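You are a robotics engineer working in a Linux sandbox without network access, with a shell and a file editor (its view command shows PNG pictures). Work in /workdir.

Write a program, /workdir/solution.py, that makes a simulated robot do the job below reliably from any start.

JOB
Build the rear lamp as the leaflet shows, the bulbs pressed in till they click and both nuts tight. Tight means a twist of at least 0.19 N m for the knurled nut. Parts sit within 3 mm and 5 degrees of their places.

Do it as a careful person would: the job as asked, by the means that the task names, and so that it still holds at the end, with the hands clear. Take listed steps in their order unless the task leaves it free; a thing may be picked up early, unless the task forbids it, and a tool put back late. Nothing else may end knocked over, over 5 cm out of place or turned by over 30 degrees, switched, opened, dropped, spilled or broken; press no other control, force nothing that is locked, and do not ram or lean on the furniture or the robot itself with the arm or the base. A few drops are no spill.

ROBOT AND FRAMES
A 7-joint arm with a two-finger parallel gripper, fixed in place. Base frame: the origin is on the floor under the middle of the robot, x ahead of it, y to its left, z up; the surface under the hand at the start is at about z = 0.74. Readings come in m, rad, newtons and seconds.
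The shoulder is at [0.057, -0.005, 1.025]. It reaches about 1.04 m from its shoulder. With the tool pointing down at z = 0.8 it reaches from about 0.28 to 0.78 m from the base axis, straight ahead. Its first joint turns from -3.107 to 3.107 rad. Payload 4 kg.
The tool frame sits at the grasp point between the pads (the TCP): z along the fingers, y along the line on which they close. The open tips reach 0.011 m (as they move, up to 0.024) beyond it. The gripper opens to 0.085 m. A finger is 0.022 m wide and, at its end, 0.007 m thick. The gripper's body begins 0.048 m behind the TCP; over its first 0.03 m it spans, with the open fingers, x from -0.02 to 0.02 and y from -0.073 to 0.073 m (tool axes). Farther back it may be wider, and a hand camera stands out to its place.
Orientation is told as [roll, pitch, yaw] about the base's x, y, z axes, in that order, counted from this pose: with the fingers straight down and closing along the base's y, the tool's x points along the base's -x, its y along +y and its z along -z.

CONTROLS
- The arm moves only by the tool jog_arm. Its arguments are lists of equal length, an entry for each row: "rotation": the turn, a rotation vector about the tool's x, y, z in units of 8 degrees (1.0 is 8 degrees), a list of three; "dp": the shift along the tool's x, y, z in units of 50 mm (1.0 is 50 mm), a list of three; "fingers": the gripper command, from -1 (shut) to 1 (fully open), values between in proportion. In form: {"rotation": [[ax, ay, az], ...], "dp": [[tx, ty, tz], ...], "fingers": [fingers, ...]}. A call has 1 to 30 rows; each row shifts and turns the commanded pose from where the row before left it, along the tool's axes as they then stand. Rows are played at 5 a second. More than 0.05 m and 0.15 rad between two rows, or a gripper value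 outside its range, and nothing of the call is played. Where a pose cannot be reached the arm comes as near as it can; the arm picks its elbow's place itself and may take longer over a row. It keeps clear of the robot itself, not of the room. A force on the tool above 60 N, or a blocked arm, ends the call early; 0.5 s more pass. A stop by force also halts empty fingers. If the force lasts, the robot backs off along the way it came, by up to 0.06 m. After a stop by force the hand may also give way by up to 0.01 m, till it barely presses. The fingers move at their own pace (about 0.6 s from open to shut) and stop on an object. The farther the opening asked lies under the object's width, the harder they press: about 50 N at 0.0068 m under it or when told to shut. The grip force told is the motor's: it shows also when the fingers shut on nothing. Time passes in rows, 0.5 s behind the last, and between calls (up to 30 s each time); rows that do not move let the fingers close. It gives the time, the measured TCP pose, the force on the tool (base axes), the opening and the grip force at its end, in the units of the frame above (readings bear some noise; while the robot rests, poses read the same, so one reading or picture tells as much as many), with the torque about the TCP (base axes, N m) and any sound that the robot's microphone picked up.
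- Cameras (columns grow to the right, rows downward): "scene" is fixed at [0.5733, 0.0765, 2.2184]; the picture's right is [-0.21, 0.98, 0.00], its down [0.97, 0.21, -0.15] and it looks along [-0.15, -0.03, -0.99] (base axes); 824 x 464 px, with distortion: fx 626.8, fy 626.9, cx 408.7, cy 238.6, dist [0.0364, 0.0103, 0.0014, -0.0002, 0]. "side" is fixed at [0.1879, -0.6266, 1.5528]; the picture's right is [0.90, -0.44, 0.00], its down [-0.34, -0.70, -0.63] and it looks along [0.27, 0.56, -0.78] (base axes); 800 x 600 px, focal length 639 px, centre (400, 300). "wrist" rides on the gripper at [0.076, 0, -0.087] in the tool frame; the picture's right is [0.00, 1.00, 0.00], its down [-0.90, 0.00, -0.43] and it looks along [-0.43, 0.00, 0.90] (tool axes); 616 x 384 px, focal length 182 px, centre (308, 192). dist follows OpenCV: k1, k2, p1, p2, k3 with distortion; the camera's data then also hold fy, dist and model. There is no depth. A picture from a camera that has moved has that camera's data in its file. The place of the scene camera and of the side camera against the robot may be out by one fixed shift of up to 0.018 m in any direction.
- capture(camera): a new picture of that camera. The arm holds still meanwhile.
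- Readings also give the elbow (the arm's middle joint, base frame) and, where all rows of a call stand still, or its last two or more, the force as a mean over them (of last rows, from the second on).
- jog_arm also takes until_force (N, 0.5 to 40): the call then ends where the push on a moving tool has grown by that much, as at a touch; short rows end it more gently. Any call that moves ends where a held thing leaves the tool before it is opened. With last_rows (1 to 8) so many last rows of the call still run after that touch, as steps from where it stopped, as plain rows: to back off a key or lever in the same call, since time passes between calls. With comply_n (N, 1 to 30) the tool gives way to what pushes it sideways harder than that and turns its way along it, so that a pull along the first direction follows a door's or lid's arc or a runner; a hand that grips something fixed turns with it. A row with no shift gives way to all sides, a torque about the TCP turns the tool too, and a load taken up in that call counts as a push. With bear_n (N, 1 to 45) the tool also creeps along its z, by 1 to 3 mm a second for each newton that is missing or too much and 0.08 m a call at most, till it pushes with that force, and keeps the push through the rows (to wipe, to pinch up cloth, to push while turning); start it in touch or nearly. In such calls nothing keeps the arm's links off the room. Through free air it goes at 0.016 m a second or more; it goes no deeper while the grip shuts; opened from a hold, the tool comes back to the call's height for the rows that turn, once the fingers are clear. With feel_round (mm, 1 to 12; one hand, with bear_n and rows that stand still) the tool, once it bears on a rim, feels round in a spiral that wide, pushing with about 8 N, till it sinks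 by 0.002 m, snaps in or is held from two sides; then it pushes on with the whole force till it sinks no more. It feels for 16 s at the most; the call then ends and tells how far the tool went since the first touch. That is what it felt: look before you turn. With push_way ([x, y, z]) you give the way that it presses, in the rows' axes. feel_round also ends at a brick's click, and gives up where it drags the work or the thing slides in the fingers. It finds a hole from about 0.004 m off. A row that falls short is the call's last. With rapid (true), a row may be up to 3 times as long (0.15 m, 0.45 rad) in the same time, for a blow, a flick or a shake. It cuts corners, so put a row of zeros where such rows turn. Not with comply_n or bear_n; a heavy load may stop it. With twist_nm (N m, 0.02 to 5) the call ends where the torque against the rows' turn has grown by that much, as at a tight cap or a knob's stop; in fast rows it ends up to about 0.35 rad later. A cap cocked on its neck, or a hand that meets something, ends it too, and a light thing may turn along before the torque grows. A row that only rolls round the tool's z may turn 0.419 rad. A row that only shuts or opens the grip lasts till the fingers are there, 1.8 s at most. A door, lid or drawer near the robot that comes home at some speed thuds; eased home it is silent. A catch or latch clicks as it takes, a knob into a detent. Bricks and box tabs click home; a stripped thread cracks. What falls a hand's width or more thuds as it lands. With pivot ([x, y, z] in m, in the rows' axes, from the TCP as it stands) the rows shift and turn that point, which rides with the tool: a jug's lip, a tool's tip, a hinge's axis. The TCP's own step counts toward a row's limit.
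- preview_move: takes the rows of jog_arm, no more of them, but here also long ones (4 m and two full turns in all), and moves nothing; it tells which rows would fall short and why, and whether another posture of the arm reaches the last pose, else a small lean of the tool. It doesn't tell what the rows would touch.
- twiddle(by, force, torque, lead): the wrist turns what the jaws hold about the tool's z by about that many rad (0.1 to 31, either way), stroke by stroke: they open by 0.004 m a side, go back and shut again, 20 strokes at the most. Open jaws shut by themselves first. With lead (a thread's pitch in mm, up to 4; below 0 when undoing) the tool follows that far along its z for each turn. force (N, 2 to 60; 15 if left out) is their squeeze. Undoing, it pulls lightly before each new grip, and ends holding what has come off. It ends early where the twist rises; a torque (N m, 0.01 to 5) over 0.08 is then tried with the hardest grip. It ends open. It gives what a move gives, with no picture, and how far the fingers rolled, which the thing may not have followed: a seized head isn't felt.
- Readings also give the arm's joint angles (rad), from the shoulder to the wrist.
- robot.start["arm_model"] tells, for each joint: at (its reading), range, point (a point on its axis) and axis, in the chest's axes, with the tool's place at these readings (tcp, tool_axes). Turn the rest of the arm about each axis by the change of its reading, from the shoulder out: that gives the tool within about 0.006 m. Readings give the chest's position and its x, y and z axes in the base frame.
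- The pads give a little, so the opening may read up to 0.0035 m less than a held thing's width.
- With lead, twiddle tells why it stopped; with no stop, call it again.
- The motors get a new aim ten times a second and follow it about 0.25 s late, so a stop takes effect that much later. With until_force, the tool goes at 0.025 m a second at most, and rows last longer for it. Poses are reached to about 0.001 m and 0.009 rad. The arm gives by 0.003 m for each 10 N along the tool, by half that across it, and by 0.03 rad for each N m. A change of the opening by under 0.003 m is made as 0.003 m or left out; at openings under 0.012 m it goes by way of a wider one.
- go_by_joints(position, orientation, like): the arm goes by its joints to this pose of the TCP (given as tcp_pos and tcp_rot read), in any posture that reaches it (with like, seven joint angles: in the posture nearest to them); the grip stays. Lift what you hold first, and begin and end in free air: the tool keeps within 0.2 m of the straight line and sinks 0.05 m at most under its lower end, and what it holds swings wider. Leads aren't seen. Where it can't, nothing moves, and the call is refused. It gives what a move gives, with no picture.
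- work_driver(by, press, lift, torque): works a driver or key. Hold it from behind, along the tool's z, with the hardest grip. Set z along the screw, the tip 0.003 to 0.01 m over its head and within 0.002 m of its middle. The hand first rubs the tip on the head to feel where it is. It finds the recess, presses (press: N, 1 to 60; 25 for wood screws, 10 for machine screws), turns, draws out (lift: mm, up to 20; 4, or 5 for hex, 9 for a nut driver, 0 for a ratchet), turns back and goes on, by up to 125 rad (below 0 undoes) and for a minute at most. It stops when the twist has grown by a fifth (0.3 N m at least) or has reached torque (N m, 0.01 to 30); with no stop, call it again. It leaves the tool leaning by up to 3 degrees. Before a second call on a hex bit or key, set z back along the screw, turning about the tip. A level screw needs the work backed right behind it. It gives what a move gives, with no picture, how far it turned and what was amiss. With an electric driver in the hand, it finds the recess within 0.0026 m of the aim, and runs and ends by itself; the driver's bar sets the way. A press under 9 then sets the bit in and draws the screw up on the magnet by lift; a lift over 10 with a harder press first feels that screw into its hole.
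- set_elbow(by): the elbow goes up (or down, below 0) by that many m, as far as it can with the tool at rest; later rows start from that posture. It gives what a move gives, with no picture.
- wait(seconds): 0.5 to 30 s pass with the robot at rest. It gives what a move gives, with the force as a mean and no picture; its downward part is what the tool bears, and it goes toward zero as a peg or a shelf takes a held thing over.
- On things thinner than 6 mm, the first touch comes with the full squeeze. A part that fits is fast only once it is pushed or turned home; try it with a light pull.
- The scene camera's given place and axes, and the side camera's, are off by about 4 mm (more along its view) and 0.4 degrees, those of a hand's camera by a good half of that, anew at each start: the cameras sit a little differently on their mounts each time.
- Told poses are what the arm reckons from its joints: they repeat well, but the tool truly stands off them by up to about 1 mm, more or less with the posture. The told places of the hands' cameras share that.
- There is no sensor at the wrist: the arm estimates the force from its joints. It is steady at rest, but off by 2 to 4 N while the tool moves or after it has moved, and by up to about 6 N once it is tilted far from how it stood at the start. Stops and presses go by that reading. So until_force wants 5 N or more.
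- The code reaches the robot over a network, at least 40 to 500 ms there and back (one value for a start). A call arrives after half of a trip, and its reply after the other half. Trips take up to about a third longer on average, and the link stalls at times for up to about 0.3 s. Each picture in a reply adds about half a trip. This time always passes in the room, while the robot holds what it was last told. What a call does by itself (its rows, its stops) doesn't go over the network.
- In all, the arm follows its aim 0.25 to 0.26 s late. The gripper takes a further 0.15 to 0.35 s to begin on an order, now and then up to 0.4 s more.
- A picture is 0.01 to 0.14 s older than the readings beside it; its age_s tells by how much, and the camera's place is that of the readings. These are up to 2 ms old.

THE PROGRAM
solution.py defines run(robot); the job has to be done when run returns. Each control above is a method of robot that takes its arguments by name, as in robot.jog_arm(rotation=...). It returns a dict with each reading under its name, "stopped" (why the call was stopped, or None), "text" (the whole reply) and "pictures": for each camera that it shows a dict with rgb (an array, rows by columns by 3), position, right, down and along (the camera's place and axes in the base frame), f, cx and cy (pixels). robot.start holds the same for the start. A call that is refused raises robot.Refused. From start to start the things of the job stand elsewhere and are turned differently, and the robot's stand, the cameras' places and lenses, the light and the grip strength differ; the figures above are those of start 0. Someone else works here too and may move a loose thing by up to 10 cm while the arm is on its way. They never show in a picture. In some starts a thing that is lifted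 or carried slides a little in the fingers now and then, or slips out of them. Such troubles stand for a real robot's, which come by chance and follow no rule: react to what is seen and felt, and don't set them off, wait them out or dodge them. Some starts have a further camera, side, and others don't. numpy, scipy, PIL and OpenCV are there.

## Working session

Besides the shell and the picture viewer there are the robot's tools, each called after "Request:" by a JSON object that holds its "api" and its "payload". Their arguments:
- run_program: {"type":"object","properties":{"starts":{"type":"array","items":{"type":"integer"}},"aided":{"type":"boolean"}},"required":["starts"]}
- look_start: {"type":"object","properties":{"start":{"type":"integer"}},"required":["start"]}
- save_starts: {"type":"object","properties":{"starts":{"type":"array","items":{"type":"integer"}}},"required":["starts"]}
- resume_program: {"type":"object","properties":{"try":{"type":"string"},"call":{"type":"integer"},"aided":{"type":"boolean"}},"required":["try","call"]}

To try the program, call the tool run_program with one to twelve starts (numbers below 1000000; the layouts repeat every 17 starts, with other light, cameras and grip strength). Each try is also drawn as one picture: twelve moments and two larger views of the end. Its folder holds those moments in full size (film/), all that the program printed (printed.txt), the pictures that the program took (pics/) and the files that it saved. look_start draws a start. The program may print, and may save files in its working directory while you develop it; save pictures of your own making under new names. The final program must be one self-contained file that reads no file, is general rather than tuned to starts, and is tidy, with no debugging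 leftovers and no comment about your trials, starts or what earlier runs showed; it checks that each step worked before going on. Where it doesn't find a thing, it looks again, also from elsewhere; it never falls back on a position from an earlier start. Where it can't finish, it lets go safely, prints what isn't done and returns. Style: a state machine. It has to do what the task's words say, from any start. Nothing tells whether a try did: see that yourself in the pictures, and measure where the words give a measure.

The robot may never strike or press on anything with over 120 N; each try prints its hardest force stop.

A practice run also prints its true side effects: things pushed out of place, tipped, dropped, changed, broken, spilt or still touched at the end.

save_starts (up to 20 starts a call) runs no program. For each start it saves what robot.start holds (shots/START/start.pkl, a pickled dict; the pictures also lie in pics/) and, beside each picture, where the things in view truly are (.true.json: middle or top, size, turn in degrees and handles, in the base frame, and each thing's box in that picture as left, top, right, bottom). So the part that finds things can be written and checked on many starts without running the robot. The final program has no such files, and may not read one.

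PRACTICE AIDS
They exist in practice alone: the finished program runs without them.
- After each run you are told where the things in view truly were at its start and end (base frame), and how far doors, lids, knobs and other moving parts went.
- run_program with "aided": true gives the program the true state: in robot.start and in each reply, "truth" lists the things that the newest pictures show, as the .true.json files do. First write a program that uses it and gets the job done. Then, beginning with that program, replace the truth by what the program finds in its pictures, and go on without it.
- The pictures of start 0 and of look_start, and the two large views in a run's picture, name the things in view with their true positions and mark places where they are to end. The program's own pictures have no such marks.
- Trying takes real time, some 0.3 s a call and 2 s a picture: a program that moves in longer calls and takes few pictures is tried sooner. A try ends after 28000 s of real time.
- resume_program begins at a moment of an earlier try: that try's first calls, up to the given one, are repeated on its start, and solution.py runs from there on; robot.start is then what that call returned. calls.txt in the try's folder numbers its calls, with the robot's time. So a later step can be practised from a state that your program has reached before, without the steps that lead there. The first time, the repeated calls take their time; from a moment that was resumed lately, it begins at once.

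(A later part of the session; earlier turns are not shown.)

```bash
cd /workdir; ls; wc -l src/*.py; cat build.sh; cat src/10*.py src/20_arm.py
```

```text
__pycache__
build.sh
dev.py
ed.py
exp
hooks.py
lib.py
mont.py
pics
resume.py
runs
shots
shots.py
solution.py
src
start0
stats.py
t1.py
t10.py
t11.py
t12.py
t13.py
t14.py
t15.py
t16.py
t17.py
t18.py
t19.py
t2.py
t20.py
t21.py
t22.py
t23.py
t3.py
t4.py
t5.py
t6.py
t7.py
t8.py
t9.py
v
    9 src/00_head.py
  101 src/10_geometry.py
  258 src/20_arm.py
  205 src/30_view.py
   96 src/35_stencil.py
  362 src/40_parts.py
  170 src/50_bench.py
  501 src/60_job.py
 1702 total
#!/bin/bash
# build.sh extra... : concatenates src/*.py and the extra files into solution.py
cd /workdir; cat src/*.py "$@" > solution.py; python3 -m py_compile solution.py
# ---------------------------------------------------------------- geometry

UP = np.array([0.0, 0.0, 1.0])
TOOL_DOWN = np.diag([-1.0, 1.0, -1.0])


def vec(*values):
    return np.array(values, float)


def norm(v):
    return float(np.linalg.norm(v))


def unit(v):
    return np.asarray(v, float) / max(norm(v), 1e-12)


def flat(v):
    return vec(v[0], v[1], 0.0)


def heading(angle):
    return vec(math.cos(angle), math.sin(angle), 0.0)


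def bearing(v):
    return math.atan2(v[1], v[0])


def wrap(angle):
    return (angle + math.pi) % (2 * math.pi) - math.pi


def turn(rotvec):
    """Rotation matrix of a rotation vector."""
    return cv2.Rodrigues(np.asarray(rotvec, float).reshape(3, 1))[0]


def turn_of(matrix):
    """Rotation vector of a rotation matrix."""
    return Rotation.from_matrix(matrix).as_rotvec()


def swing(a, b):
    """The smallest rotation vector that takes direction a to direction b."""
    axis = np.cross(a, b)
    return unit(axis) * math.atan2(norm(axis), float(np.dot(a, b)))


def box_corners(xs, ys, zs):
    return np.array([(x, y, z) for x in xs for y in ys for z in zs], float)


class Pose:
    """A rigid frame: origin p, axes in the columns of R."""

    def __init__(self, p=(0.0, 0.0, 0.0), R=None):
        self.p = np.array(p, float)
        self.R = np.eye(3) if R is None else np.array(R, float)

    def __matmul__(self, other):
        return Pose(self.p + self.R @ other.p, self.R @ other.R)

    def __call__(self, points):
        return np.asarray(points, float) @ self.R.T + self.p

    def inv(self):
        return Pose(-self.R.T @ self.p, self.R.T)

    def shifted(self, by):
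        return Pose(self.p + by, self.R)

    def raised(self, by):
        return self.shifted(UP * by)

    def at_height(self, z):
        return self.raised(z - self.p[2])

    def nudged(self, x):
        """Shifted by x[:3] and turned by x[3:], both in its own axes."""
        return self @ Pose(x[:3], turn(x[3:6]))

    @property
    def yaw(self):
        return bearing(self.R[:, 0])

    @property
    def tilt(self):
        return math.acos(min(1.0, abs(self.R[2, 2])))


def upright(p, yaw=0.0):
    return Pose(p, turn(UP * yaw))


def tool_axes(yaw, pitch=0.0, roll=0.0):
    """Tool axes; a positive pitch points the fingers towards the heading yaw, with the camera below."""
    return turn(UP * yaw) @ turn([roll, 0, 0]) @ turn([0, -pitch, 0]) @ TOOL_DOWN


# ---------------------------------------------------------------- the arm

OPEN = 0.085
ROW_SHIFT, ROW_TURN, MAX_ROWS = 0.05, math.radians(8), 30


def tip_reach(width):
    """How far the finger tips stand beyond the TCP at this opening."""
    return math.sqrt(0.0571 ** 2 - (width / 2 - 0.0049) ** 2) - 0.0327


class Trouble(Exception):
    """A step did not work; the state machine decides what to do about it."""


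class Slip(Trouble):
    """The carried part has fallen."""


class Kinematics:
    """The arm's joints, from the model that the robot gives."""

    def __init__(self, start):
        model = start["arm_model"]
        chest = Pose(start["chest position"], np.array(start["chest axes"]).T)
        self.at = np.array(model["at"])
        self.low, self.high = np.array(model["range"]).T
        self.points = chest(model["point"])
        self.axes = np.array([unit(chest.R @ a) for a in model["axis"]])
        self.tool = chest @ Pose(model["tcp"], Rotation.from_matrix(np.array(model["tool_axes"]).T).as_matrix())
        self.shoulder = vec(*self.points[0, :2], self.points[1, 2])
        self.upper = norm(self.points[3] - self.points[1])
        self.fore = norm(self.points[5] - self.points[3])
        self.hand = norm(self.tool.p - self.points[5])

    def forward(self, q):
        """The tool's pose, and each joint's point and axis."""
        R, p = np.eye(3), np.zeros(3)
        points, axes = np.empty((7, 3)), np.empty((7, 3))
        for i in range(7):
            points[i], axes[i] = R @ self.points[i] + p, R @ self.axes[i]
            R = R @ turn(self.axes[i] * (q[i] - self.at[i]))
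            p = points[i] - R @ self.points[i]
        return Pose(p, R) @ self.tool, points, axes

    def slack(self, pose):
        """How much farther the wrist could stretch at this pose, in m."""
        return self.upper + self.fore - norm(pose.p - self.hand * pose.R[:, 2] - self.shoulder)

    def solve(self, pose, q, keep_elbow_up=False):
        """The joint angles next to q that reach the pose, limits aside; None if there are none."""
        q = np.array(q, float)
        for _ in range(40):
            now, points, axes = self.forward(q)
            error = np.r_[pose.p - now.p, 0.3 * turn_of(pose.R @ now.R.T)]
            if norm(error) < 3e-4:
                return q
            J = np.vstack([np.cross(axes, now.p - points).T, 0.3 * axes.T])
            if keep_elbow_up:
                J[:, 2] = 0
            step = J.T @ np.linalg.solve(J @ J.T + 1e-4 * np.eye(6), error)
            q += step * min(1.0, 0.4 / max(np.abs(step).max(), 1e-9))
        return None

    def posture(self, pose):
        """The elbow-up joint angles for a pose; None if it is out of reach."""
        wrist = pose.p - self.hand * pose.R[:, 2] - self.shoulder
        a, b, c = self.upper, self.fore, norm(wrist)
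        if not 0.25 < c < a + b - 0.002:
            return None
        lift = math.acos(wrist[2] / c) - math.acos((a * a + c * c - b * b) / (2 * a * c))
        bend = math.pi - math.acos((a * a + b * b - c * c) / (2 * a * b))
        q = vec(bearing(wrist), lift, 0, bend, 0, 0, 0)
        straight, _, axes = self.forward(q)
        ahead, side = straight.R[:, 2], axes[5]
        q[5] = norm(swing(ahead, pose.R[:, 2]))
        q[4] = swing(side, unit(np.cross(ahead, pose.R[:, 2]))) @ axes[4]
        bent, _, axes = self.forward(q)
        q[6] = turn_of(pose.R @ bent.R.T) @ axes[6]
        return self.solve(pose, q, keep_elbow_up=True)

    def margin(self, q):
        """The least distance of any joint from its ends, in rad."""
        return -1.0 if q is None else float(np.minimum(q - self.low, self.high - q).min())

    def ease(self, pose):
        """Above 0 where the pose is well within reach and away from a straight wrist; 1 is ample."""
        q = self.posture(pose)
        if q is None:
            return -1.0
        return min(1.0, (self.slack(pose) - 0.008) / 0.04, (self.margin(q) - 0.15) / 0.35, (abs(q[5]) - 0.3) / 0.3)

    def follow(self, path, q):
        """The least joint margin along a path of poses."""
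        least = math.inf
        for pose in path:
            q = self.solve(pose, q)
            if q is None:
                return -1.0
            least = min(least, self.margin(q))
        return least


def line(a, b, shift=0.04, extra_turns=0, least_rows=1):
    """Poses from a to b, a row apart; the lean and the turn about the vertical change evenly."""
    leans = [swing(-UP, pose.R[:, 2]) for pose in (a, b)]
    yaws = [bearing((turn(-lean) @ pose.R @ TOOL_DOWN)[:, 0]) for lean, pose in zip(leans, (a, b))]
    spin = wrap(yaws[1] - yaws[0]) + 2 * math.pi * extra_turns
    rows = max(least_rows, math.ceil(norm(b.p - a.p) / shift), math.ceil((abs(spin) + norm(leans[1] - leans[0])) / 0.12))
    return [Pose(a.p + (b.p - a.p) * t,
                 turn(leans[0] + (leans[1] - leans[0]) * t) @ turn(UP * (yaws[0] + spin * t)) @ TOOL_DOWN)
            for t in np.arange(1, rows + 1) / rows]


def arc(a, b, centre, dip, extra_turns):
    """Poses from a to b that swing round a vertical axis, drawn in towards it by dip on the way."""
    start, end = flat(a.p - centre), flat(b.p - centre)
    sweep = wrap(bearing(end) - bearing(start))
    length = math.hypot(max(norm(start), norm(end)) * sweep, abs(norm(end) - norm(start)) + math.pi * dip)
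    poses = line(a, b, 0.03, extra_turns, math.ceil(length / 0.035))
    for k, pose in enumerate(poses, 1):
        t = k / len(poses)
        radius = norm(start) + (norm(end) - norm(start)) * t
        radius = max(radius - dip * math.sin(math.pi * t), min(radius, 0.42))
        pose.p[:2] = (centre + radius * heading(bearing(start) + sweep * t))[:2]
    return poses


class Arm:
    """Moves the tool to poses in the base frame and keeps the last readings."""

    def __init__(self, robot):
        self.robot = robot
        self.kin = Kinematics(robot.start)
        self.opening = robot.start["width"]
        self.load_width = None
        self.heard = ""
        self.read(robot.start)
        self.aim = self.pose

    def read(self, reply):
        self.reply = reply
        self.pose = Pose(reply["tcp_pos"], Rotation.from_euler("xyz", reply["tcp_rot"]).as_matrix() @ TOOL_DOWN)
        self.joints = np.array(reply["joint angles"])
        self.width = reply["width"]
        self.force = np.array(reply.get("mean force", reply["wrist_force"]))
        self.stopped = reply["stopped"] or ""
        self.heard += str(reply.get("heard") or "")

    def ask(self, name, **arguments):
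        try:
            self.read(getattr(self.robot, name)(**arguments))
        except self.robot.Refused as refusal:
            raise Trouble(f"{name} was refused: {refusal}") from None

    def grips(self, width):
        """Whether the fingers press on something of about that width; they get a second to do so."""
        def pressing():
            return abs(self.width - width) < 0.006 and self.reply["gripper_force"] > 4

        if not pressing():
            stopped = self.stopped
            self.ask("wait", seconds=1.0)
            self.stopped = stopped
        return pressing()

    def call(self, name, **arguments):
        """Runs a control that leaves the aim where the tool ends, and watches the load."""
        self.ask(name, **arguments)
        self.aim = self.pose
        if self.load_width and not self.grips(self.load_width):
            self.load_width = None
            raise Slip("the part left the fingers")

    def jog(self, rows, **options):
        """Plays poses as the rows of one call; returns the number of the row that the tool got to."""
        steps = [a.inv() @ b for a, b in zip([self.aim] + rows, rows)]
        self.call("jog_arm", rotation=[(turn_of(step.R) / ROW_TURN).tolist() for step in steps],
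                  dp=[(step.p / ROW_SHIFT).tolist() for step in steps],
                  fingers=[float(np.clip(2 * self.opening / OPEN - 1, -1, 1))] * len(steps), **options)
        reached = int(np.argmin([self.miss(row) for row in rows])) if self.stopped else len(rows) - 1
        aim = Pose(self.pose.p, rows[reached].R) if self.stopped else rows[reached]
        if norm(turn_of(aim.R.T @ self.pose.R)) < 0.03 and norm(aim.p - self.pose.p) < (0.04 if self.force[2] > 15 else 0.025):
            self.aim = aim
        return reached

    def play(self, path, **options):
        """Plays a path, also on past a jolt of the load in the fingers; False if the robot stopped early."""
        jolts = 0
        while path:
            path = path[self.jog(path[:MAX_ROWS], **options) + 1:]
            if "left the tool" in self.stopped and jolts < 3:
                jolts += 1
                path = line(self.aim, path[0]) + path[1:] if path else path
            elif self.stopped:
                return False
        return True

    def miss(self, goal, lever=0.1):
        """How far the tool is from a goal; turns count by their effect at the lever's length."""
        return norm(goal.p - self.pose.p) + lever * norm(turn_of(goal.R @ self.pose.R.T))

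    def move(self, goal, shift=0.04, **options):
        """A straight move; False if it was stopped."""
        return self.play(line(self.aim, goal, shift), **options)

    def feel(self, height, shift, force=6.0):
        """Goes straight down to a height of the TCP; False if it touched something before."""
        return self.move(self.aim.at_height(height), shift, until_force=force)

    def settle(self, goal, lever=0.03, within=0.0006, tries=4):
        """Takes out what is left between the measured pose and a goal close by."""
        for _ in range(tries):
            if self.miss(goal, lever) < within:
                break
            shift, spin = goal.p - self.pose.p, turn_of(goal.R @ self.pose.R.T)
            path = line(self.aim, Pose(self.aim.p + 0.7 * shift, turn(0.7 * spin) @ self.aim.R))
            self.play(path + path[-1:])
        self.aim = Pose(self.pose.p, self.aim.R)

    def press(self, most):
        """Pushes straight down, a little harder each time, till something clicks; steers out any sideways push."""
        start, unloaded = self.pose, self.force
        for _ in range(24):
            if self.heard or self.force[2] > most or self.pose.p[2] < start.p[2] - 0.008:
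                break
            steer = flat(0.0002 * (self.force - unloaded) + 0.5 * (start.p - self.pose.p))
            if not self.move(self.aim.shifted(steer - 0.002 * UP), 0.0012):
                break
        self.move(start, 0.008)

    def grip(self, opening):
        if opening > self.width:
            self.load_width = None
        if opening != self.opening:
            self.opening = opening
            self.play([self.aim])

    def rest(self):
        self.play([self.aim] * 2)

    def repose(self, goal):
        """Goes by the joints to a pose high above the bench, with the elbow up."""
        posture = self.kin.posture(goal)
        if self.kin.margin(posture) <= 0:
            raise Trouble("a pose is out of reach")
        angles = Rotation.from_matrix(goal.R @ TOOL_DOWN).as_euler("xyz")
        self.call("go_by_joints", position=goal.p.tolist(), orientation=angles.tolist(), like=posture.tolist())

    def hulls(self):
        """Convex pieces that together hold the whole arm."""
        _, joints, _ = self.kin.forward(self.joints)
        ball = np.array([unit(p) for p in box_corners((-1, 0, 1), (-1, 0, 1), (-1, 0, 1))])
        chain = [(self.kin.shoulder - UP * 0.3, 0.13), (self.kin.shoulder, 0.08), (joints[3], 0.08), (joints[5], 0.07),
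                 (self.pose((0.02, 0, -0.15)), 0.085), (self.pose((0, 0, -0.03)), 0.08)]
        return [np.vstack([a + ra * ball, b + rb * ball]) for (a, ra), (b, rb) in zip(chain, chain[1:])]
```

```bash
cd /workdir; cat src/60_job.py; cat hooks.py
```

```text
# ---------------------------------------------------------------- the hand with its camera

HIGH = 1.12
LOOKOUTS = (-0.35, 1.4)


class Hand:
    """Moves the arm round the bench, carries a part and takes the pictures."""

    def __init__(self, robot):
        self.robot, self.arm, self.bench, self.mount = robot, Arm(robot), Bench(), Mount()
        self.fixed = {name: np.zeros(3) for name in robot.start["pictures"] if name != "wrist"}
        self.part, self.held = None, None

    @property
    def carries(self):
        return self.arm.load_width is not None

    def points(self):
        own = [finger_points(self.arm.width, self.arm.width), hand_points(self.arm.width)]
        return np.vstack(own + ([self.held(self.part.body)] if self.carries else []))

    def azimuth(self, point):
        return bearing(point - self.arm.kin.shoulder)

    def go(self, goal):
        """Travels to a pose over everything that stands on the bench."""
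        arm = self.arm
        least = min(0.1, arm.kin.margin(arm.joints) - 0.02)
        routes = self.bench.routes(arm.aim, goal, self.points(), arm.kin.shoulder)
        route = next((r for r in routes if arm.kin.follow(r, arm.joints) > least), None)
        if route and not arm.play(route) and "force" in arm.stopped:
            raise Trouble("the hand met something on its way")
        if arm.miss(goal) > 0.015:
            self.rise()
            arm.repose(self.lookout(self.azimuth(goal.p)))
            routes = self.bench.routes(arm.aim, goal, self.points(), arm.kin.shoulder)
            arm.play(max(routes, key=lambda r: min(0.1, arm.kin.follow(r, arm.joints))))
        if arm.miss(goal, 0.0) > 0.002:
            arm.aim = arm.pose
            arm.move(goal)
        if arm.miss(goal) > 0.008:
            raise Trouble("a pose could not be reached")

    def rise(self):
        """Goes up clear of the bench and draws in."""
        arm = self.arm
        arm.move(arm.aim.at_height(max(arm.aim.p[2], TABLE + 0.12)))
        outwards = flat(arm.aim.p - arm.kin.shoulder)
        arm.move(arm.aim.shifted(-unit(outwards) * max(0.0, norm(outwards) - 0.5)).at_height(HIGH))

    def lookout(self, azimuth):
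        return Pose(flat(self.arm.kin.shoulder) + 0.4 * heading(azimuth) + UP * HIGH, tool_axes(azimuth + math.pi, -0.5))

    def look(self):
        self.arm.rest()
        return View(self.robot.capture(camera="wrist")["pictures"]["wrist"], self.arm.width, self.mount)

    def look_round(self):
        """New pictures from the fixed cameras, by name, with the arm left out."""
        views = {}
        for name, shift in self.fixed.items():
            views[name] = View(self.robot.capture(camera=name)["pictures"][name]).masked(self.arm.hulls())
            views[name].camera = views[name].told.shifted(shift)
        return views

    def viewpoint(self, target, distance, yaw, pitch, slant):
        """The tool's pose that puts the camera at a distance from a target, looking down at that slant."""
        sight = tool_axes(yaw, slant)[:, 2]
        return Pose(target - distance * sight, tool_axes(yaw, pitch)) @ Pose(-CAMERA_AT)

    def look_at(self, target, distance=0.2):
        """Goes to look at a point from above, as straight down as it can."""
        outwards, options = self.azimuth(target) + math.pi, []
        for swivel in (0.0, 0.8, -0.8, 1.6, -1.6):
            for pitch, slant in ((-0.35, 0.0), (0.0, 0.1), (-0.6, -0.3), (-0.85, -0.5), (0.0, 0.4), (0.3, 0.4)):
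                for farther in (0.0, 0.04):
                    pose = self.viewpoint(target, distance + farther, outwards + swivel, pitch, slant)
                    if self.bench.headroom(pose(self.points()), TABLE + CLUTTER + 0.012, 0.015) > 0:
                        ease = self.arm.kin.ease(pose)
                        options.append((abs(slant) + 0.3 * abs(swivel) + 5 * farther - ease + 10 * (ease < 0), pose))
        if not options:
            raise Trouble("no place to look from")
        self.go(min(options, key=lambda option: option[0])[1])
        return self.look()

    def close(self, part, width, held):
        self.arm.grip(max(0.0, width - part.squeeze))
        if not self.arm.grips(width):
            raise Trouble(f"the fingers did not close on the {part.name}")
        self.part, self.held, self.arm.load_width = part, held, self.arm.width

    def look_at_load(self):
        """Takes a picture and finds the carried part in the hand anew; returns the view with the part left out."""
        view = self.look()
        held, fit = fit_held(view, self.part, self.held)
        if fit.share < 0.4:
            raise Trouble(f"the {self.part.name} sits askew in the hand")
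        self.held = held
        return view.masked([(view.tool @ held)(self.part.body)])

    def let_go(self, gap=0.006):
        self.arm.grip(min(OPEN, self.arm.width + 2 * gap))
        self.arm.move(self.arm.aim.raised(0.06), 0.02)


# ---------------------------------------------------------------- the state machine

ATTEMPTS = 8
THREAD = 0.001
RUN_DOWN = 35.0
TORQUES = (0.4, 0.3, 0.25)
NUDGES = ((0, 0), (0, 0), (1, 0), (-1, 0), (0, 1), (0, -1))


class Stuck(Exception):
    """The job cannot be finished."""


class Job:
    """Each state is a method that does one thing, checks it and returns the next state."""

    def __init__(self, robot):
        self.hand = Hand(robot)
        self.arm, self.bench, self.kin = self.hand.arm, self.hand.bench, self.hand.arm.kin
        self.done = []
        self.tight = False
        self.troubles = 0
        self.fittings = 0
        self.hint = None
        self.failed_grasps = []
        self.rail_places = []
        self.survey_views = []
        self.resume = self.survey
        self.pose, self.view, self.choice, self.resting_place = None, None, None, None

    @property
    def part(self):
        return STEPS[len(self.done)][0]

    @property
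    def x(self):
        return STEPS[len(self.done)][1]

    def run(self, state):
        while state:
            try:
                state = state()
            except Trouble as trouble:
                print(f"trouble: {trouble}")
                self.troubles += 1
                if "left the fingers" in str(trouble):
                    self.hint = self.arm.pose.p
                state = self.recover if self.troubles <= ATTEMPTS else self.give_up
            except Stuck as reason:
                print(f"stuck: {reason}")
                state = self.give_up

    # ------------------------------------------------------------ getting to know the bench

    def survey(self):
        """Finds the housing roughly, from two places of the arm."""
        self.arm.grip(0.078)
        self.hand.rise()
        here = self.hand.azimuth(self.arm.pose.p)
        self.survey_views = []
        for azimuth in sorted(LOOKOUTS, key=lambda angle: abs(angle - here)):
            self.arm.repose(self.hand.lookout(azimuth + 0.15 * self.troubles))
            self.survey_views += [("wrist", self.hand.look()), *self.hand.look_round().items()]
        middle = flat(self.kin.shoulder) + UP * (TABLE + HOUSING_TOP)
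        found = [spot for _, view in self.survey_views for spot in HOUSING_STENCIL.find(view, middle, 0.7)]
        if not found:
            raise Trouble("the housing is not in sight")
        lamp = max(found, key=lambda spot: spot[0])[1]
        amber_left = np.cross(lamp.p - middle, lamp.R[:, 0])[2] > 0
        self.bench.lamp = upright(lamp.p, lamp.yaw + (0 if amber_left else math.pi))
        self.find_leaflet([view for _, view in self.survey_views])
        return self.calibrate

    def find_leaflet(self, views):
        behind = self.bench.lamp.at_height(TABLE) @ upright((0, -0.25, 0), -math.pi / 2)
        yaws = behind.yaw + np.radians(np.arange(-40, 41, 4))
        found = [spot for view in views for spot in LEAFLET_STENCIL.find(view, behind.p, 0.25, yaws)]
        if not found:
            raise Trouble("the leaflet is not in sight")
        self.bench.leaflet = max(found, key=lambda spot: spot[0])[1]

    def calibrate(self):
        """Measures the housing from close by, and with it how the cameras truly sit."""
        hand, lamp = self.hand, self.bench.lamp
        hand.mount = Mount()
        spots = HOUSING_STENCIL.find(hand.look_at(lamp.p, 0.22), lamp.p, 0.06, lamp.yaw + np.radians(np.arange(-10, 11, 2)))
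        if not spots:
            raise Trouble("the housing is not where it seemed to be")
        lamp, views = spots[0][1], []
        for swivel, pitch, slant in ((0.0, 0.3, 0.6), (0.0, 0.0, 0.1), (math.pi / 2, 0.0, 0.1)):
            hand.go(hand.viewpoint(lamp.p, 0.17, lamp.yaw + math.pi / 2 + swivel, pitch, slant))
            views.append(hand.look())
        hand.mount.true, lamp, fit = calibrate(views, hand.mount, lamp)
        if fit.share < 0.6:
            raise Trouble("the housing could not be measured")
        self.bench.lamp = lamp
        for name in hand.fixed:
            spots = [spot for camera, view in self.survey_views if camera == name for spot in HOUSING_STENCIL.find(view, lamp.p, 0.04)]
            if spots:
                hand.fixed[name] += flat(lamp.p - max(spots, key=lambda spot: spot[0])[1].p)
        for camera, view in self.survey_views:
            if camera != "wrist":
                view.camera = view.told.shifted(hand.fixed[camera])
        self.find_leaflet([view for _, view in self.survey_views])
        return self.next_step

    def next_step(self):
        self.troubles, self.hint, self.failed_grasps = 0, None, []
        self.resume = self.find if len(self.done) < len(STEPS) else self.tighten
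        return self.resume

    # ------------------------------------------------------------ finding and taking a part

    def spots(self, views, leniency):
        middle = self.bench.lamp.at_height(TABLE + self.part.plan_height).p
        found = [spot for view in views
                 for spot in self.part.stencil.find(view.masked(self.bench.hulls()), middle, 0.7, leniency=leniency)]
        return [spot.p for _, spot in sorted(found, key=lambda spot: -spot[0]) if norm(flat(spot.p - self.kin.shoulder)) < 1.05]

    def leads(self):
        """Places where the part may be, likeliest first; each source is asked only when those before are used up."""
        hand, lamp = self.hand, self.bench.lamp
        if self.hint is not None:
            yield self.hint
        yield from self.spots(hand.look_round().values(), 1.5)[:2]
        for swivel in (1.0, -1.0):
            hand.go(hand.lookout(hand.azimuth(lamp.p) + swivel))
            yield from self.spots([hand.look(), *hand.look_round().values()], 1.0)[:3]
        for y, along in ((0.13, (0.0, -0.2, -0.4, -0.6)), (-0.12, (-0.6, -0.4, -0.2, 0.0, 0.2, 0.4)), (0.13, (0.4, 0.2))):
            yield from (lamp((x, y, 0)) for x in along)

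    def find(self):
        """Goes from lead to lead till the hand camera shows the part."""
        self.arm.grip(0.078)
        visited = []
        for lead in self.leads():
            for _ in range(3):
                if any(norm(flat(lead - place)) < 0.03 for place in visited):
                    break
                visited.append(lead)
                self.view = self.hand.look_at(flat(lead) + UP * (TABLE + 0.01))
                self.pose = locate(self.view.masked(self.bench.hulls()), self.part, lead)
                if self.pose is None:
                    break
                if norm(flat(self.pose.p - lead)) < 0.05:
                    self.hint = self.pose.p
                    return self.plan
                lead = self.pose.p
        raise Stuck(f"the {self.part.name} cannot be found")

    def fittings_for(self, held):
        """The ways to set the part on the lamp from this hold, as (ease, turn), best first."""
        found = []
        for yaw in self.part.seat_yaws(held):
            tool = self.bench.lamp @ upright((self.x, 0, self.part.entry), yaw) @ held.inv()
            if self.bench.headroom(tool(hand_points(0.04)), TABLE + CLUTTER, -0.01) > 0:
                found.append((self.kin.ease(tool) + 0.02 * self.kin.margin(self.kin.posture(tool)), yaw))
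        return sorted((entry for entry in found if entry[0] > 0.1), reverse=True)

    def rated_grasps(self, pose, views, direct_only=False):
        """The grasps that the arm can make here, as (cost, number, direct), cheapest first."""
        rated = []
        for number, grasp in enumerate(self.part.grasps(pose)):
            if direct_only and not (grasp.direct and grasp.cost < 0.5):
                continue
            cost = grasp.cost + self.bench.risk(grasp.tool, grasp.opening, grasp.width, views)
            cost += 2 * sum(norm(tool.p - grasp.tool.p) + 0.05 * norm(tool.R - grasp.tool.R) < 0.015 for tool in self.failed_grasps)
            ease = min(self.kin.ease(grasp.tool.raised(by)) for by in (0.0, 0.06)) if cost < math.inf else -1
            if ease > 0:
                direct = grasp.direct and bool(self.fittings_for(grasp.tool.inv() @ pose))
                rated.append((cost + 1 - ease + (0 if direct else 3), number, direct))
        return sorted(rated)

    def resting_places(self, pose, views):
        """Poses in which the part could be laid down on bare bench near the lamp, nearest first."""
        lamp, part = self.bench.lamp, self.part
        if isinstance(part, Plate):
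            for place in self.rail_places:
                yield Pose(flat(place.p) + UP * (TABLE + RAIL_TOP), turn(UP * wrap(2 * (place.yaw - pose.yaw)) / 2) @ pose.R)
        spots = lamp.at_height(TABLE)(box_corners(np.arange(-0.66, 0.5, 0.03), np.arange(-0.24, 0.19, 0.03), (0,)))
        shape = (part.body - part.body.mean(0)) @ pose.R.T * (1, 1, 0)
        around = np.vstack([(shape + 0.035 * heading(angle)) * scale for angle in FULL_TURN for scale in (0.5, 1.0)])
        spots = [spot for spot in spots if 0.3 < norm(flat(spot - self.kin.shoulder)) < 0.75]
        for spot in sorted(spots, key=lambda spot: norm(spot - pose.p)):
            for yaw in sorted(wrap(FULL_TURN), key=abs):
                bare = np.max([view.tint_at("bench", upright(spot, yaw)(around)) for view in views], axis=0)
                if bare.min() > 0.5:
                    yield upright(flat(spot), yaw) @ pose.shifted(-flat(pose(part.body.mean(0))))

    def plan(self):
        """Chooses the grasp; where none leads to the lamp, also a place to lay the part down for a better one."""
        views = None
        for cost, self.choice, direct in self.rated_grasps(self.pose, [self.view])[:6]:
            self.resting_place = None
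            if direct:
                return self.take
            views = views or [view.masked(self.bench.hulls()) for view in (self.view, *self.hand.look_round().values())]
            grasp = self.part.grasps(self.pose)[self.choice]
            for place in self.resting_places(self.pose, views):
                tool = place @ self.pose.inv() @ grasp.tool
                if self.kin.ease(tool) > 0.3 and self.bench.risk(tool, grasp.opening, grasp.width, views) < 1.0:
< truncated lines 308-338 >
...     arm.move(arm.aim.raised(0.03), 0.01)
        if isinstance(self.part, Plate) and self.pose.tilt < 0.03 and self.pose.p[2] > TABLE + RAIL_TOP / 2 and not self.resting_place:
            self.rail_places.append(self.pose)
        self.fittings = 0
        return self.lay_down if self.resting_place else self.bring

    def lay_down(self):
        """Sets the carried part on its resting place and lets go once it bears on it."""
        tool = self.resting_place @ self.hand.held.inv()
        self.hand.go(tool.raised(0.03))
        self.arm.feel(tool.p[2] - 0.025, 0.004)
        if not self.arm.stopped:
            raise Trouble("nothing bears the part there")
        self.hint = self.resting_place.p
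        self.hand.let_go(0.008)
        return self.find

    # ------------------------------------------------------------ fitting a part

    def lamp_in(self, view):
        """The lamp as this picture shows it, which takes out what the arm's posture adds to the error."""
        lamp = self.bench.lamp
        tall = [lamp(part.body + (x, 0, part.seat)) for part, x in self.done if not isinstance(part, Plate)]
        seen, fit = fit_pose([view.masked(tall)], lamp_edges(self.done), lamp, [0.001, 0.001, 0.0003, STIFF, STIFF, 0.003], (3, 1.5, 1.5))
        return seen if fit.share > 0.5 and fit.count > 30 else lamp

    def bring(self):
        """Carries the part to the lamp and lines it up just above its place."""
        hand, arm, part = self.hand, self.arm, self.part
        ways = self.fittings_for(hand.held)
        if not ways or self.fittings >= len(NUDGES):
            raise Trouble(f"the {part.name} does not go on from this hold")
        place = upright((self.x, 0, 0), ways[0][1])
        hover = place.raised(LAMP_TOP + 0.014)
        hand.go(self.bench.lamp @ hover.shifted(vec(0, part.aside, 0)) @ hand.held.inv())
        lamp = self.lamp_in(hand.look_at_load())
        arm.move(lamp @ hover @ hand.held.inv())
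        entry = lamp @ place.raised(part.entry).shifted(0.0008 * vec(*NUDGES[self.fittings], 0))
        arm.move(entry @ hand.held.inv(), 0.005, until_force=7.0)
        hand.look_at_load()
        arm.settle(entry @ hand.held.inv(), part.lever)
        self.fittings += 1
        return self.insert

    def insert(self):
        """Lowers the part by feel; if it does not go deep enough, draws it out for another go."""
        hand, arm, part = self.hand, self.arm, self.part
        start = arm.aim
        offset = start.p[2] - (arm.pose @ hand.held).p[2] + self.bench.lamp.p[2]
        arm.heard = ""
        if arm.feel(offset + max(part.aim, part.entry - 0.01), 0.001) and part.aim < part.entry - 0.01:
            arm.feel(offset + part.aim, 0.003 if part.entry - part.aim > 0.02 else 0.001)
        if arm.pose.p[2] - offset > part.enough:
            arm.move(start, 0.005)
            return self.bring
        if part is NUT:
            arm.load_width = None
            return self.run_down
        hand.let_go()
        if part is BULB:
            self.resume = self.press
        return self.press if part is BULB else self.check

    def press(self):
        """Pushes the bulb home with the closed finger tips, a little harder each time, till it clicks."""
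        hand, arm = self.hand, self.arm
        top = self.bench.lamp((self.x, 0, BULB_TOP + tip_reach(0.0)))
        arm.opening = 0.0
        hand.go(Pose(top + UP * 0.022, tool_axes(hand.azimuth(top) + math.pi)))
        arm.feel(top[2] - 0.003, 0.002)
        clicked = arm.press(50.0)
        arm.move(arm.aim.raised(0.04), 0.02)
        if not clicked:
            raise Trouble("the bulb did not click")
        arm.grip(0.05)
        return self.check

    def screw(self, angle, torque):
        """Turns the nut between the fingers by up to that angle; True if it stopped at the torque."""
        while angle > 0.5:
            self.arm.call("twiddle", by=min(angle, 31.0), force=15, torque=torque, lead=1000 * THREAD)
            self.arm.opening = self.arm.width
            if self.arm.stopped:
                return True
            angle -= max(self.arm.reply["fingers rolled"], 1.0)
        return False

    def run_down(self):
        """Runs the nut down to just above the bezel; drawn up alone, it would tip the bezel."""
        self.screw(RUN_DOWN, TORQUES[-1])
        self.hand.let_go(0.004)
        return self.check

    def seen_on_lamp(self, view, part, x):
        """The part's pose relative to its place on the lamp; None if the picture does not show it there."""
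        place = self.lamp_in(view) @ Pose((x, 0, part.seat))
        pose, fit = fit_pose([view], part.edges, place, [0.001, 0.001, 0.003, 0.02, 0.02, 0.01], (4, 3, 1.5, 1.5))
        return place.inv() @ pose if looks_right(view, part, pose, fit) else None

    def check(self):
        """Looks whether the part sits in its place."""
        off = self.seen_on_lamp(self.hand.look(), self.part, self.x)
        print(f"{self.part.name}: {'not seen' if off is None else (off.p * 1000).round(1)}")
        self.done.append(STEPS[len(self.done)])
        return self.next_step

    def tighten(self):
        """Draws the nuts up in turn till neither goes any farther."""
        hand, arm = self.hand, self.arm
        firm, torques = 0, list(TORQUES)
        for x in 4 * STUDS[::-1]:
            nut = self.bench.lamp((x, 0, NUT.seat + 0.006 + tip_reach(2 * NUT_R)))
            arm.opening = 0.044
            hand.go(Pose(nut + UP * 0.035, tool_axes(hand.azimuth(nut) + math.pi)))
            arm.feel(nut[2], 0.005, 7.0)
            arm.settle(Pose(nut, arm.aim.R))
            while not self.screw(14.0, torques[0]):
                torques.pop(0)
                if not torques:
                    raise Stuck("a nut does not get tight")
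            firm = firm + 1 if arm.reply["fingers rolled"] < 0.2 else 1
            hand.let_go(0.004)
            if firm == 3:
                self.tight = True
                return self.finish
        raise Stuck("the nuts do not stay tight")

    # ------------------------------------------------------------ troubles and the end

    def recover(self):
        """Frees the hand, so that the step can begin again."""
        hand, arm = self.hand, self.arm
        if hand.carries:
            self.put_aside()
        else:
            arm.grip(max(arm.opening, arm.width))
            arm.move(arm.aim.raised(0.05), 0.02)
        return self.resume

    def put_aside(self):
        self.resting_place = self.pose
        self.lay_down()

    def give_up(self):
        try:
            if self.hand.carries:
                self.put_aside()
        except Trouble as trouble:
            print(f"trouble: {trouble}")
        return self.finish

    def finish(self):
        """Takes the hand away and tells what is left to do."""
        try:
            self.hand.rise()
        except Trouble as trouble:
            print(f"trouble: {trouble}")
        left = [f"fit the {part.name}" for part, _ in STEPS[len(self.done):]] + ([] if self.tight else ["tighten the nuts"])
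        print("not done: " + ", ".join(left) if left else "the lamp is built")


def run(robot):
    job = Job(robot)
    job.run(job.survey)


# ==== practice hooks (never part of the final file)
import pickle, time, traceback, builtins, io, base64, zlib
np.set_printoptions(precision=4, suppress=True, linewidth=220)
_S = {'shots': [], 'job': None, 'state': '', 'truth': None, 'n': 0, 'snaps': {}, 'log': None, 'brief': []}
def log(*a):
    _S['log'].write(' '.join(str(x) for x in a) + '\n'); _S['log'].flush()
def print(*a):
    log('>>', *a); j = _S['job']; _S['brief'].append('%s@%d/%d' % (' '.join(str(x) for x in a)[:60].replace('trouble: ', '!'), len(j.done), _S['n']))
def _true(part):
    return [t for t in (_S['truth'] or []) if part.name in t['name']]
def _parts(): return list({id(p): p for p, _ in STEPS}.values())
def _plain(o):
    if isinstance(o, Part): return ('@part', o.name)
    if isinstance(o, (Pose, Mount, Bench, Grasp)): return ('@obj', type(o).__name__, {k: _plain(v) for k, v in o.__dict__.items()})
    if isinstance(o, (View, _Spy, Job, Hand, Arm, Kinematics)): return ('@skip',)
    if callable(o): return ('@state', getattr(o, '__name__', ''))
    if isinstance(o, (list, tuple)): return type(o)(_plain(x) for x in o)
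    if isinstance(o, dict): return {k: _plain(v) for k, v in o.items() if k not in ('pictures',)}
    return o
def _fancy(o, job):
    if isinstance(o, tuple) and o and isinstance(o[0], str) and o[0][:1] == '@':
        if o[0] == '@part': return next(p for p in _parts() if p.name == o[1])
        if o[0] == '@state': return getattr(job, o[1], None)
        if o[0] == '@skip': return None
        C = globals()[o[1]]; x = C() if C is not Grasp else object.__new__(C); x.__dict__.update({k: _fancy(v, job) for k, v in o[2].items()}); return x
    if isinstance(o, (list, tuple)): return type(o)(_fancy(x, job) for x in o)
    if isinstance(o, dict): return {k: _fancy(v, job) for k, v in o.items()}
    return o
class _Spy:
    def __init__(self, robot, start): self._r = robot; self.start = start; self.Refused = robot.Refused
    def __getattr__(self, name):
        f = getattr(self._r, name)
        def call(**kw):
            r = f(**kw); _S['n'] += 1
            if r.get('truth') is not None and (name == 'capture' and kw['camera'] == 'wrist'): _S['truth'] = r['truth']
            if name == 'capture':
                j = _S['job']; p = dict(r['pictures'][kw['camera']]); m = j.hand.mount
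                p['rgb'] = cv2.imencode('.png', p['rgb'])[1]
                _S['shots'].append(dict(tag='%s %s' % (_S['state'], kw['camera']), pic=p, width=j.arm.width, mount=(m.true.p, m.true.R), cam=kw['camera'], call=_S['n'], truth=r.get('truth'), step=len(j.done), shift=j.hand.fixed.get(kw['camera']),
                    joints=j.arm.joints, lamp=j.bench.lamp and (j.bench.lamp.p, j.bench.lamp.R), leaflet=j.bench.leaflet and (j.bench.leaflet.p, j.bench.leaflet.R), held=j.hand.held and (j.hand.held.p, j.hand.held.R), pose=j.pose and (j.pose.p, j.pose.R)))
            elif r.get('stopped') or r.get('heard') or name == 'twiddle' or _S['state'] in VERBOSE:
                st = r.get('stopped') or ''
                log('      #%d %s t=%.0f p=%s F=%s T=%s w=%.4f/%.0f stop=%r heard=%r %s' % (_S['n'], name, r['clock'], r['tcp_pos'], r['wrist_force'], r['torque'], r['width'], r['gripper_force'], 'touch' if 'as was asked' in st else st[:200], r.get('heard'), r.get('fingers rolled', '')))
                if 'left the tool' in st: _S['brief'].append('SLIP(%s)' % _S['state'])
            return r
        return call
VERBOSE = ('press',)
def _wrap_state(name):
    f = getattr(Job, name)
    def g(self):
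        _S['state'] = name; a = self.arm
        _S['snaps'].setdefault(_S['n'], (name, [_plain(o.__dict__) for o in (self, self.hand, self.arm)]))
        log('[%s] step %d call %d shot %d t=%.0f p=%s q=%s' % (name, len(self.done), _S['n'], len(_S['shots']), a.reply['clock'], a.pose.p.round(3), a.joints.round(1)))
        t0 = time.process_time(); r = f(self)
        if name == 'survey' or name == 'calibrate':
            m = self.hand.mount
            log('    lamp', self.bench.lamp.p, round(self.bench.lamp.yaw, 4), 'leaflet', self.bench.leaflet.p, round(self.bench.leaflet.yaw, 2), 'mount', ((m.true.p - m.told.p) * 1000).round(1), (turn_of(m.true.R @ m.told.R.T) * 1000).round(1))
        if name == 'find' and self.pose: log('    found', self.part.name, self.pose(self.part.body.mean(0)), 'tilt %.2f' % self.pose.tilt, [(t['centre'], t['tilt']) for t in _true(self.part)])
        if name == 'plan' and r == self.take:
            g_ = self.part.grasps(self.pose)[self.choice]
            log('    grasp', self.choice, 'cost %.2f risk %.2f ease %.2f pitch %.2f w %.3f' % (g_.cost, self.bench.risk(g_.tool, g_.opening, g_.width, [self.view]), self.kin.ease(g_.tool), g_.tool.tilt, g_.width), 'rest', self.resting_place and self.resting_place.p, 'cpu %.1f' % (time.process_time() - t0))
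        if name == 'bring' and self.hand.carries: log('    lined up', ((self.bench.lamp.inv() @ a.pose @ self.hand.held)([(0, 0, 0), (self.part.lever, 0, 0)]).ravel() * 1000).round(1))
        if name == 'check' and _S['truth']: log('    true', [(self.bench.lamp.inv()(t['centre']) * 1000).round(1).tolist() + [t['tilt']] for t in _true(self.done[-1][0] if r == self.next_step else self.part)])
        return r
    g.__name__ = name; setattr(Job, name, g)
for _n in 'survey calibrate find plan take lay_down bring insert press run_down check tighten recover give_up finish inspect clear mend fetch_back shove nudge'.split():
    if hasattr(Job, _n): _wrap_state(_n)
_fp, _cal = fit_pose, calibrate
def fit_pose(views, model, guess, sigma, reaches=(6, 3, 1.5, 1.5)):
    P, f = _fp(views, model, guess, sigma, reaches)
    if _S['state'] != 'find' and (len(reaches) != 3 or not hasattr(model, '__self__')): log('      fit', np.round(f.x * 1000, 1), 'share %.2f n %d' % (f.share, f.count))
    return P, f
def LOG(view, part, held, fits):
    c = vec(0, 0, (part.body[:, 2].max() + part.body[:, 2].min()) / 2)
    T = _true(part); tt = min(T, key=lambda t: norm(vec(*t['centre']) - view.tool.p)) if T else None
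    log('      held was', (held(c) * 1000).round(1), ' | '.join('%s %d t%.0f' % (((h(c) - held(c)) * 1000).round(1), f.count, math.degrees((view.tool @ h).tilt)) for _, h, f in fits), 'pick', int(np.argmax([f[0] for f in fits])), 'share %.2f' % max(fits, key=lambda e: e[0])[2].share,
          'TRUE', tt and ((view.tool.inv()(tt['centre']) - held(c)) * 1000).round(1), tt and tt['tilt'])
def calibrate(views, mount, housing):
    r = _cal(views, mount, housing); log('      cal', np.round(r[2].x * 1000, 1), 'share %.2f n %d' % (r[2].share, r[2].count)); return r
def run(robot):
    _S['log'] = open('log.txt', 'w'); start = dict(robot.start); snap = None
    if 'SNAPSHOT' in globals():
        first, _S['n'], snap = pickle.loads(zlib.decompress(base64.b64decode(SNAPSHOT))); start = {**first, **{k: v for k, v in start.items() if k not in ('pictures', 'arm_model')}}
    else: first = {**start, 'pictures': dict.fromkeys(start['pictures'])}
    job = _S['job'] = Job(_Spy(robot, start))
    try:
        if snap:
            for o, d in zip((job, job.hand, job.arm), snap[1]):
                o.__dict__.update({k: _fancy(v, job) for k, v in d.items() if not (isinstance(v, tuple) and v == ('@skip',)) and k != 'survey_views'})
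            job.bench = job.hand.bench
            state = getattr(job, snap[0])
            if 'RESUME' in globals(): state = RESUME(job) or state
            job.run(state)
        else: job.run(job.survey)
    except BaseException: log(traceback.format_exc()); builtins.print(traceback.format_exc()[-600:])
    finally:
        pickle.dump(_S['shots'], open('shots.pkl', 'wb')); pickle.dump((first, _S['snaps']), open('snaps.pkl', 'wb')); builtins.print('; '.join(_S['brief'])[-700:])
```

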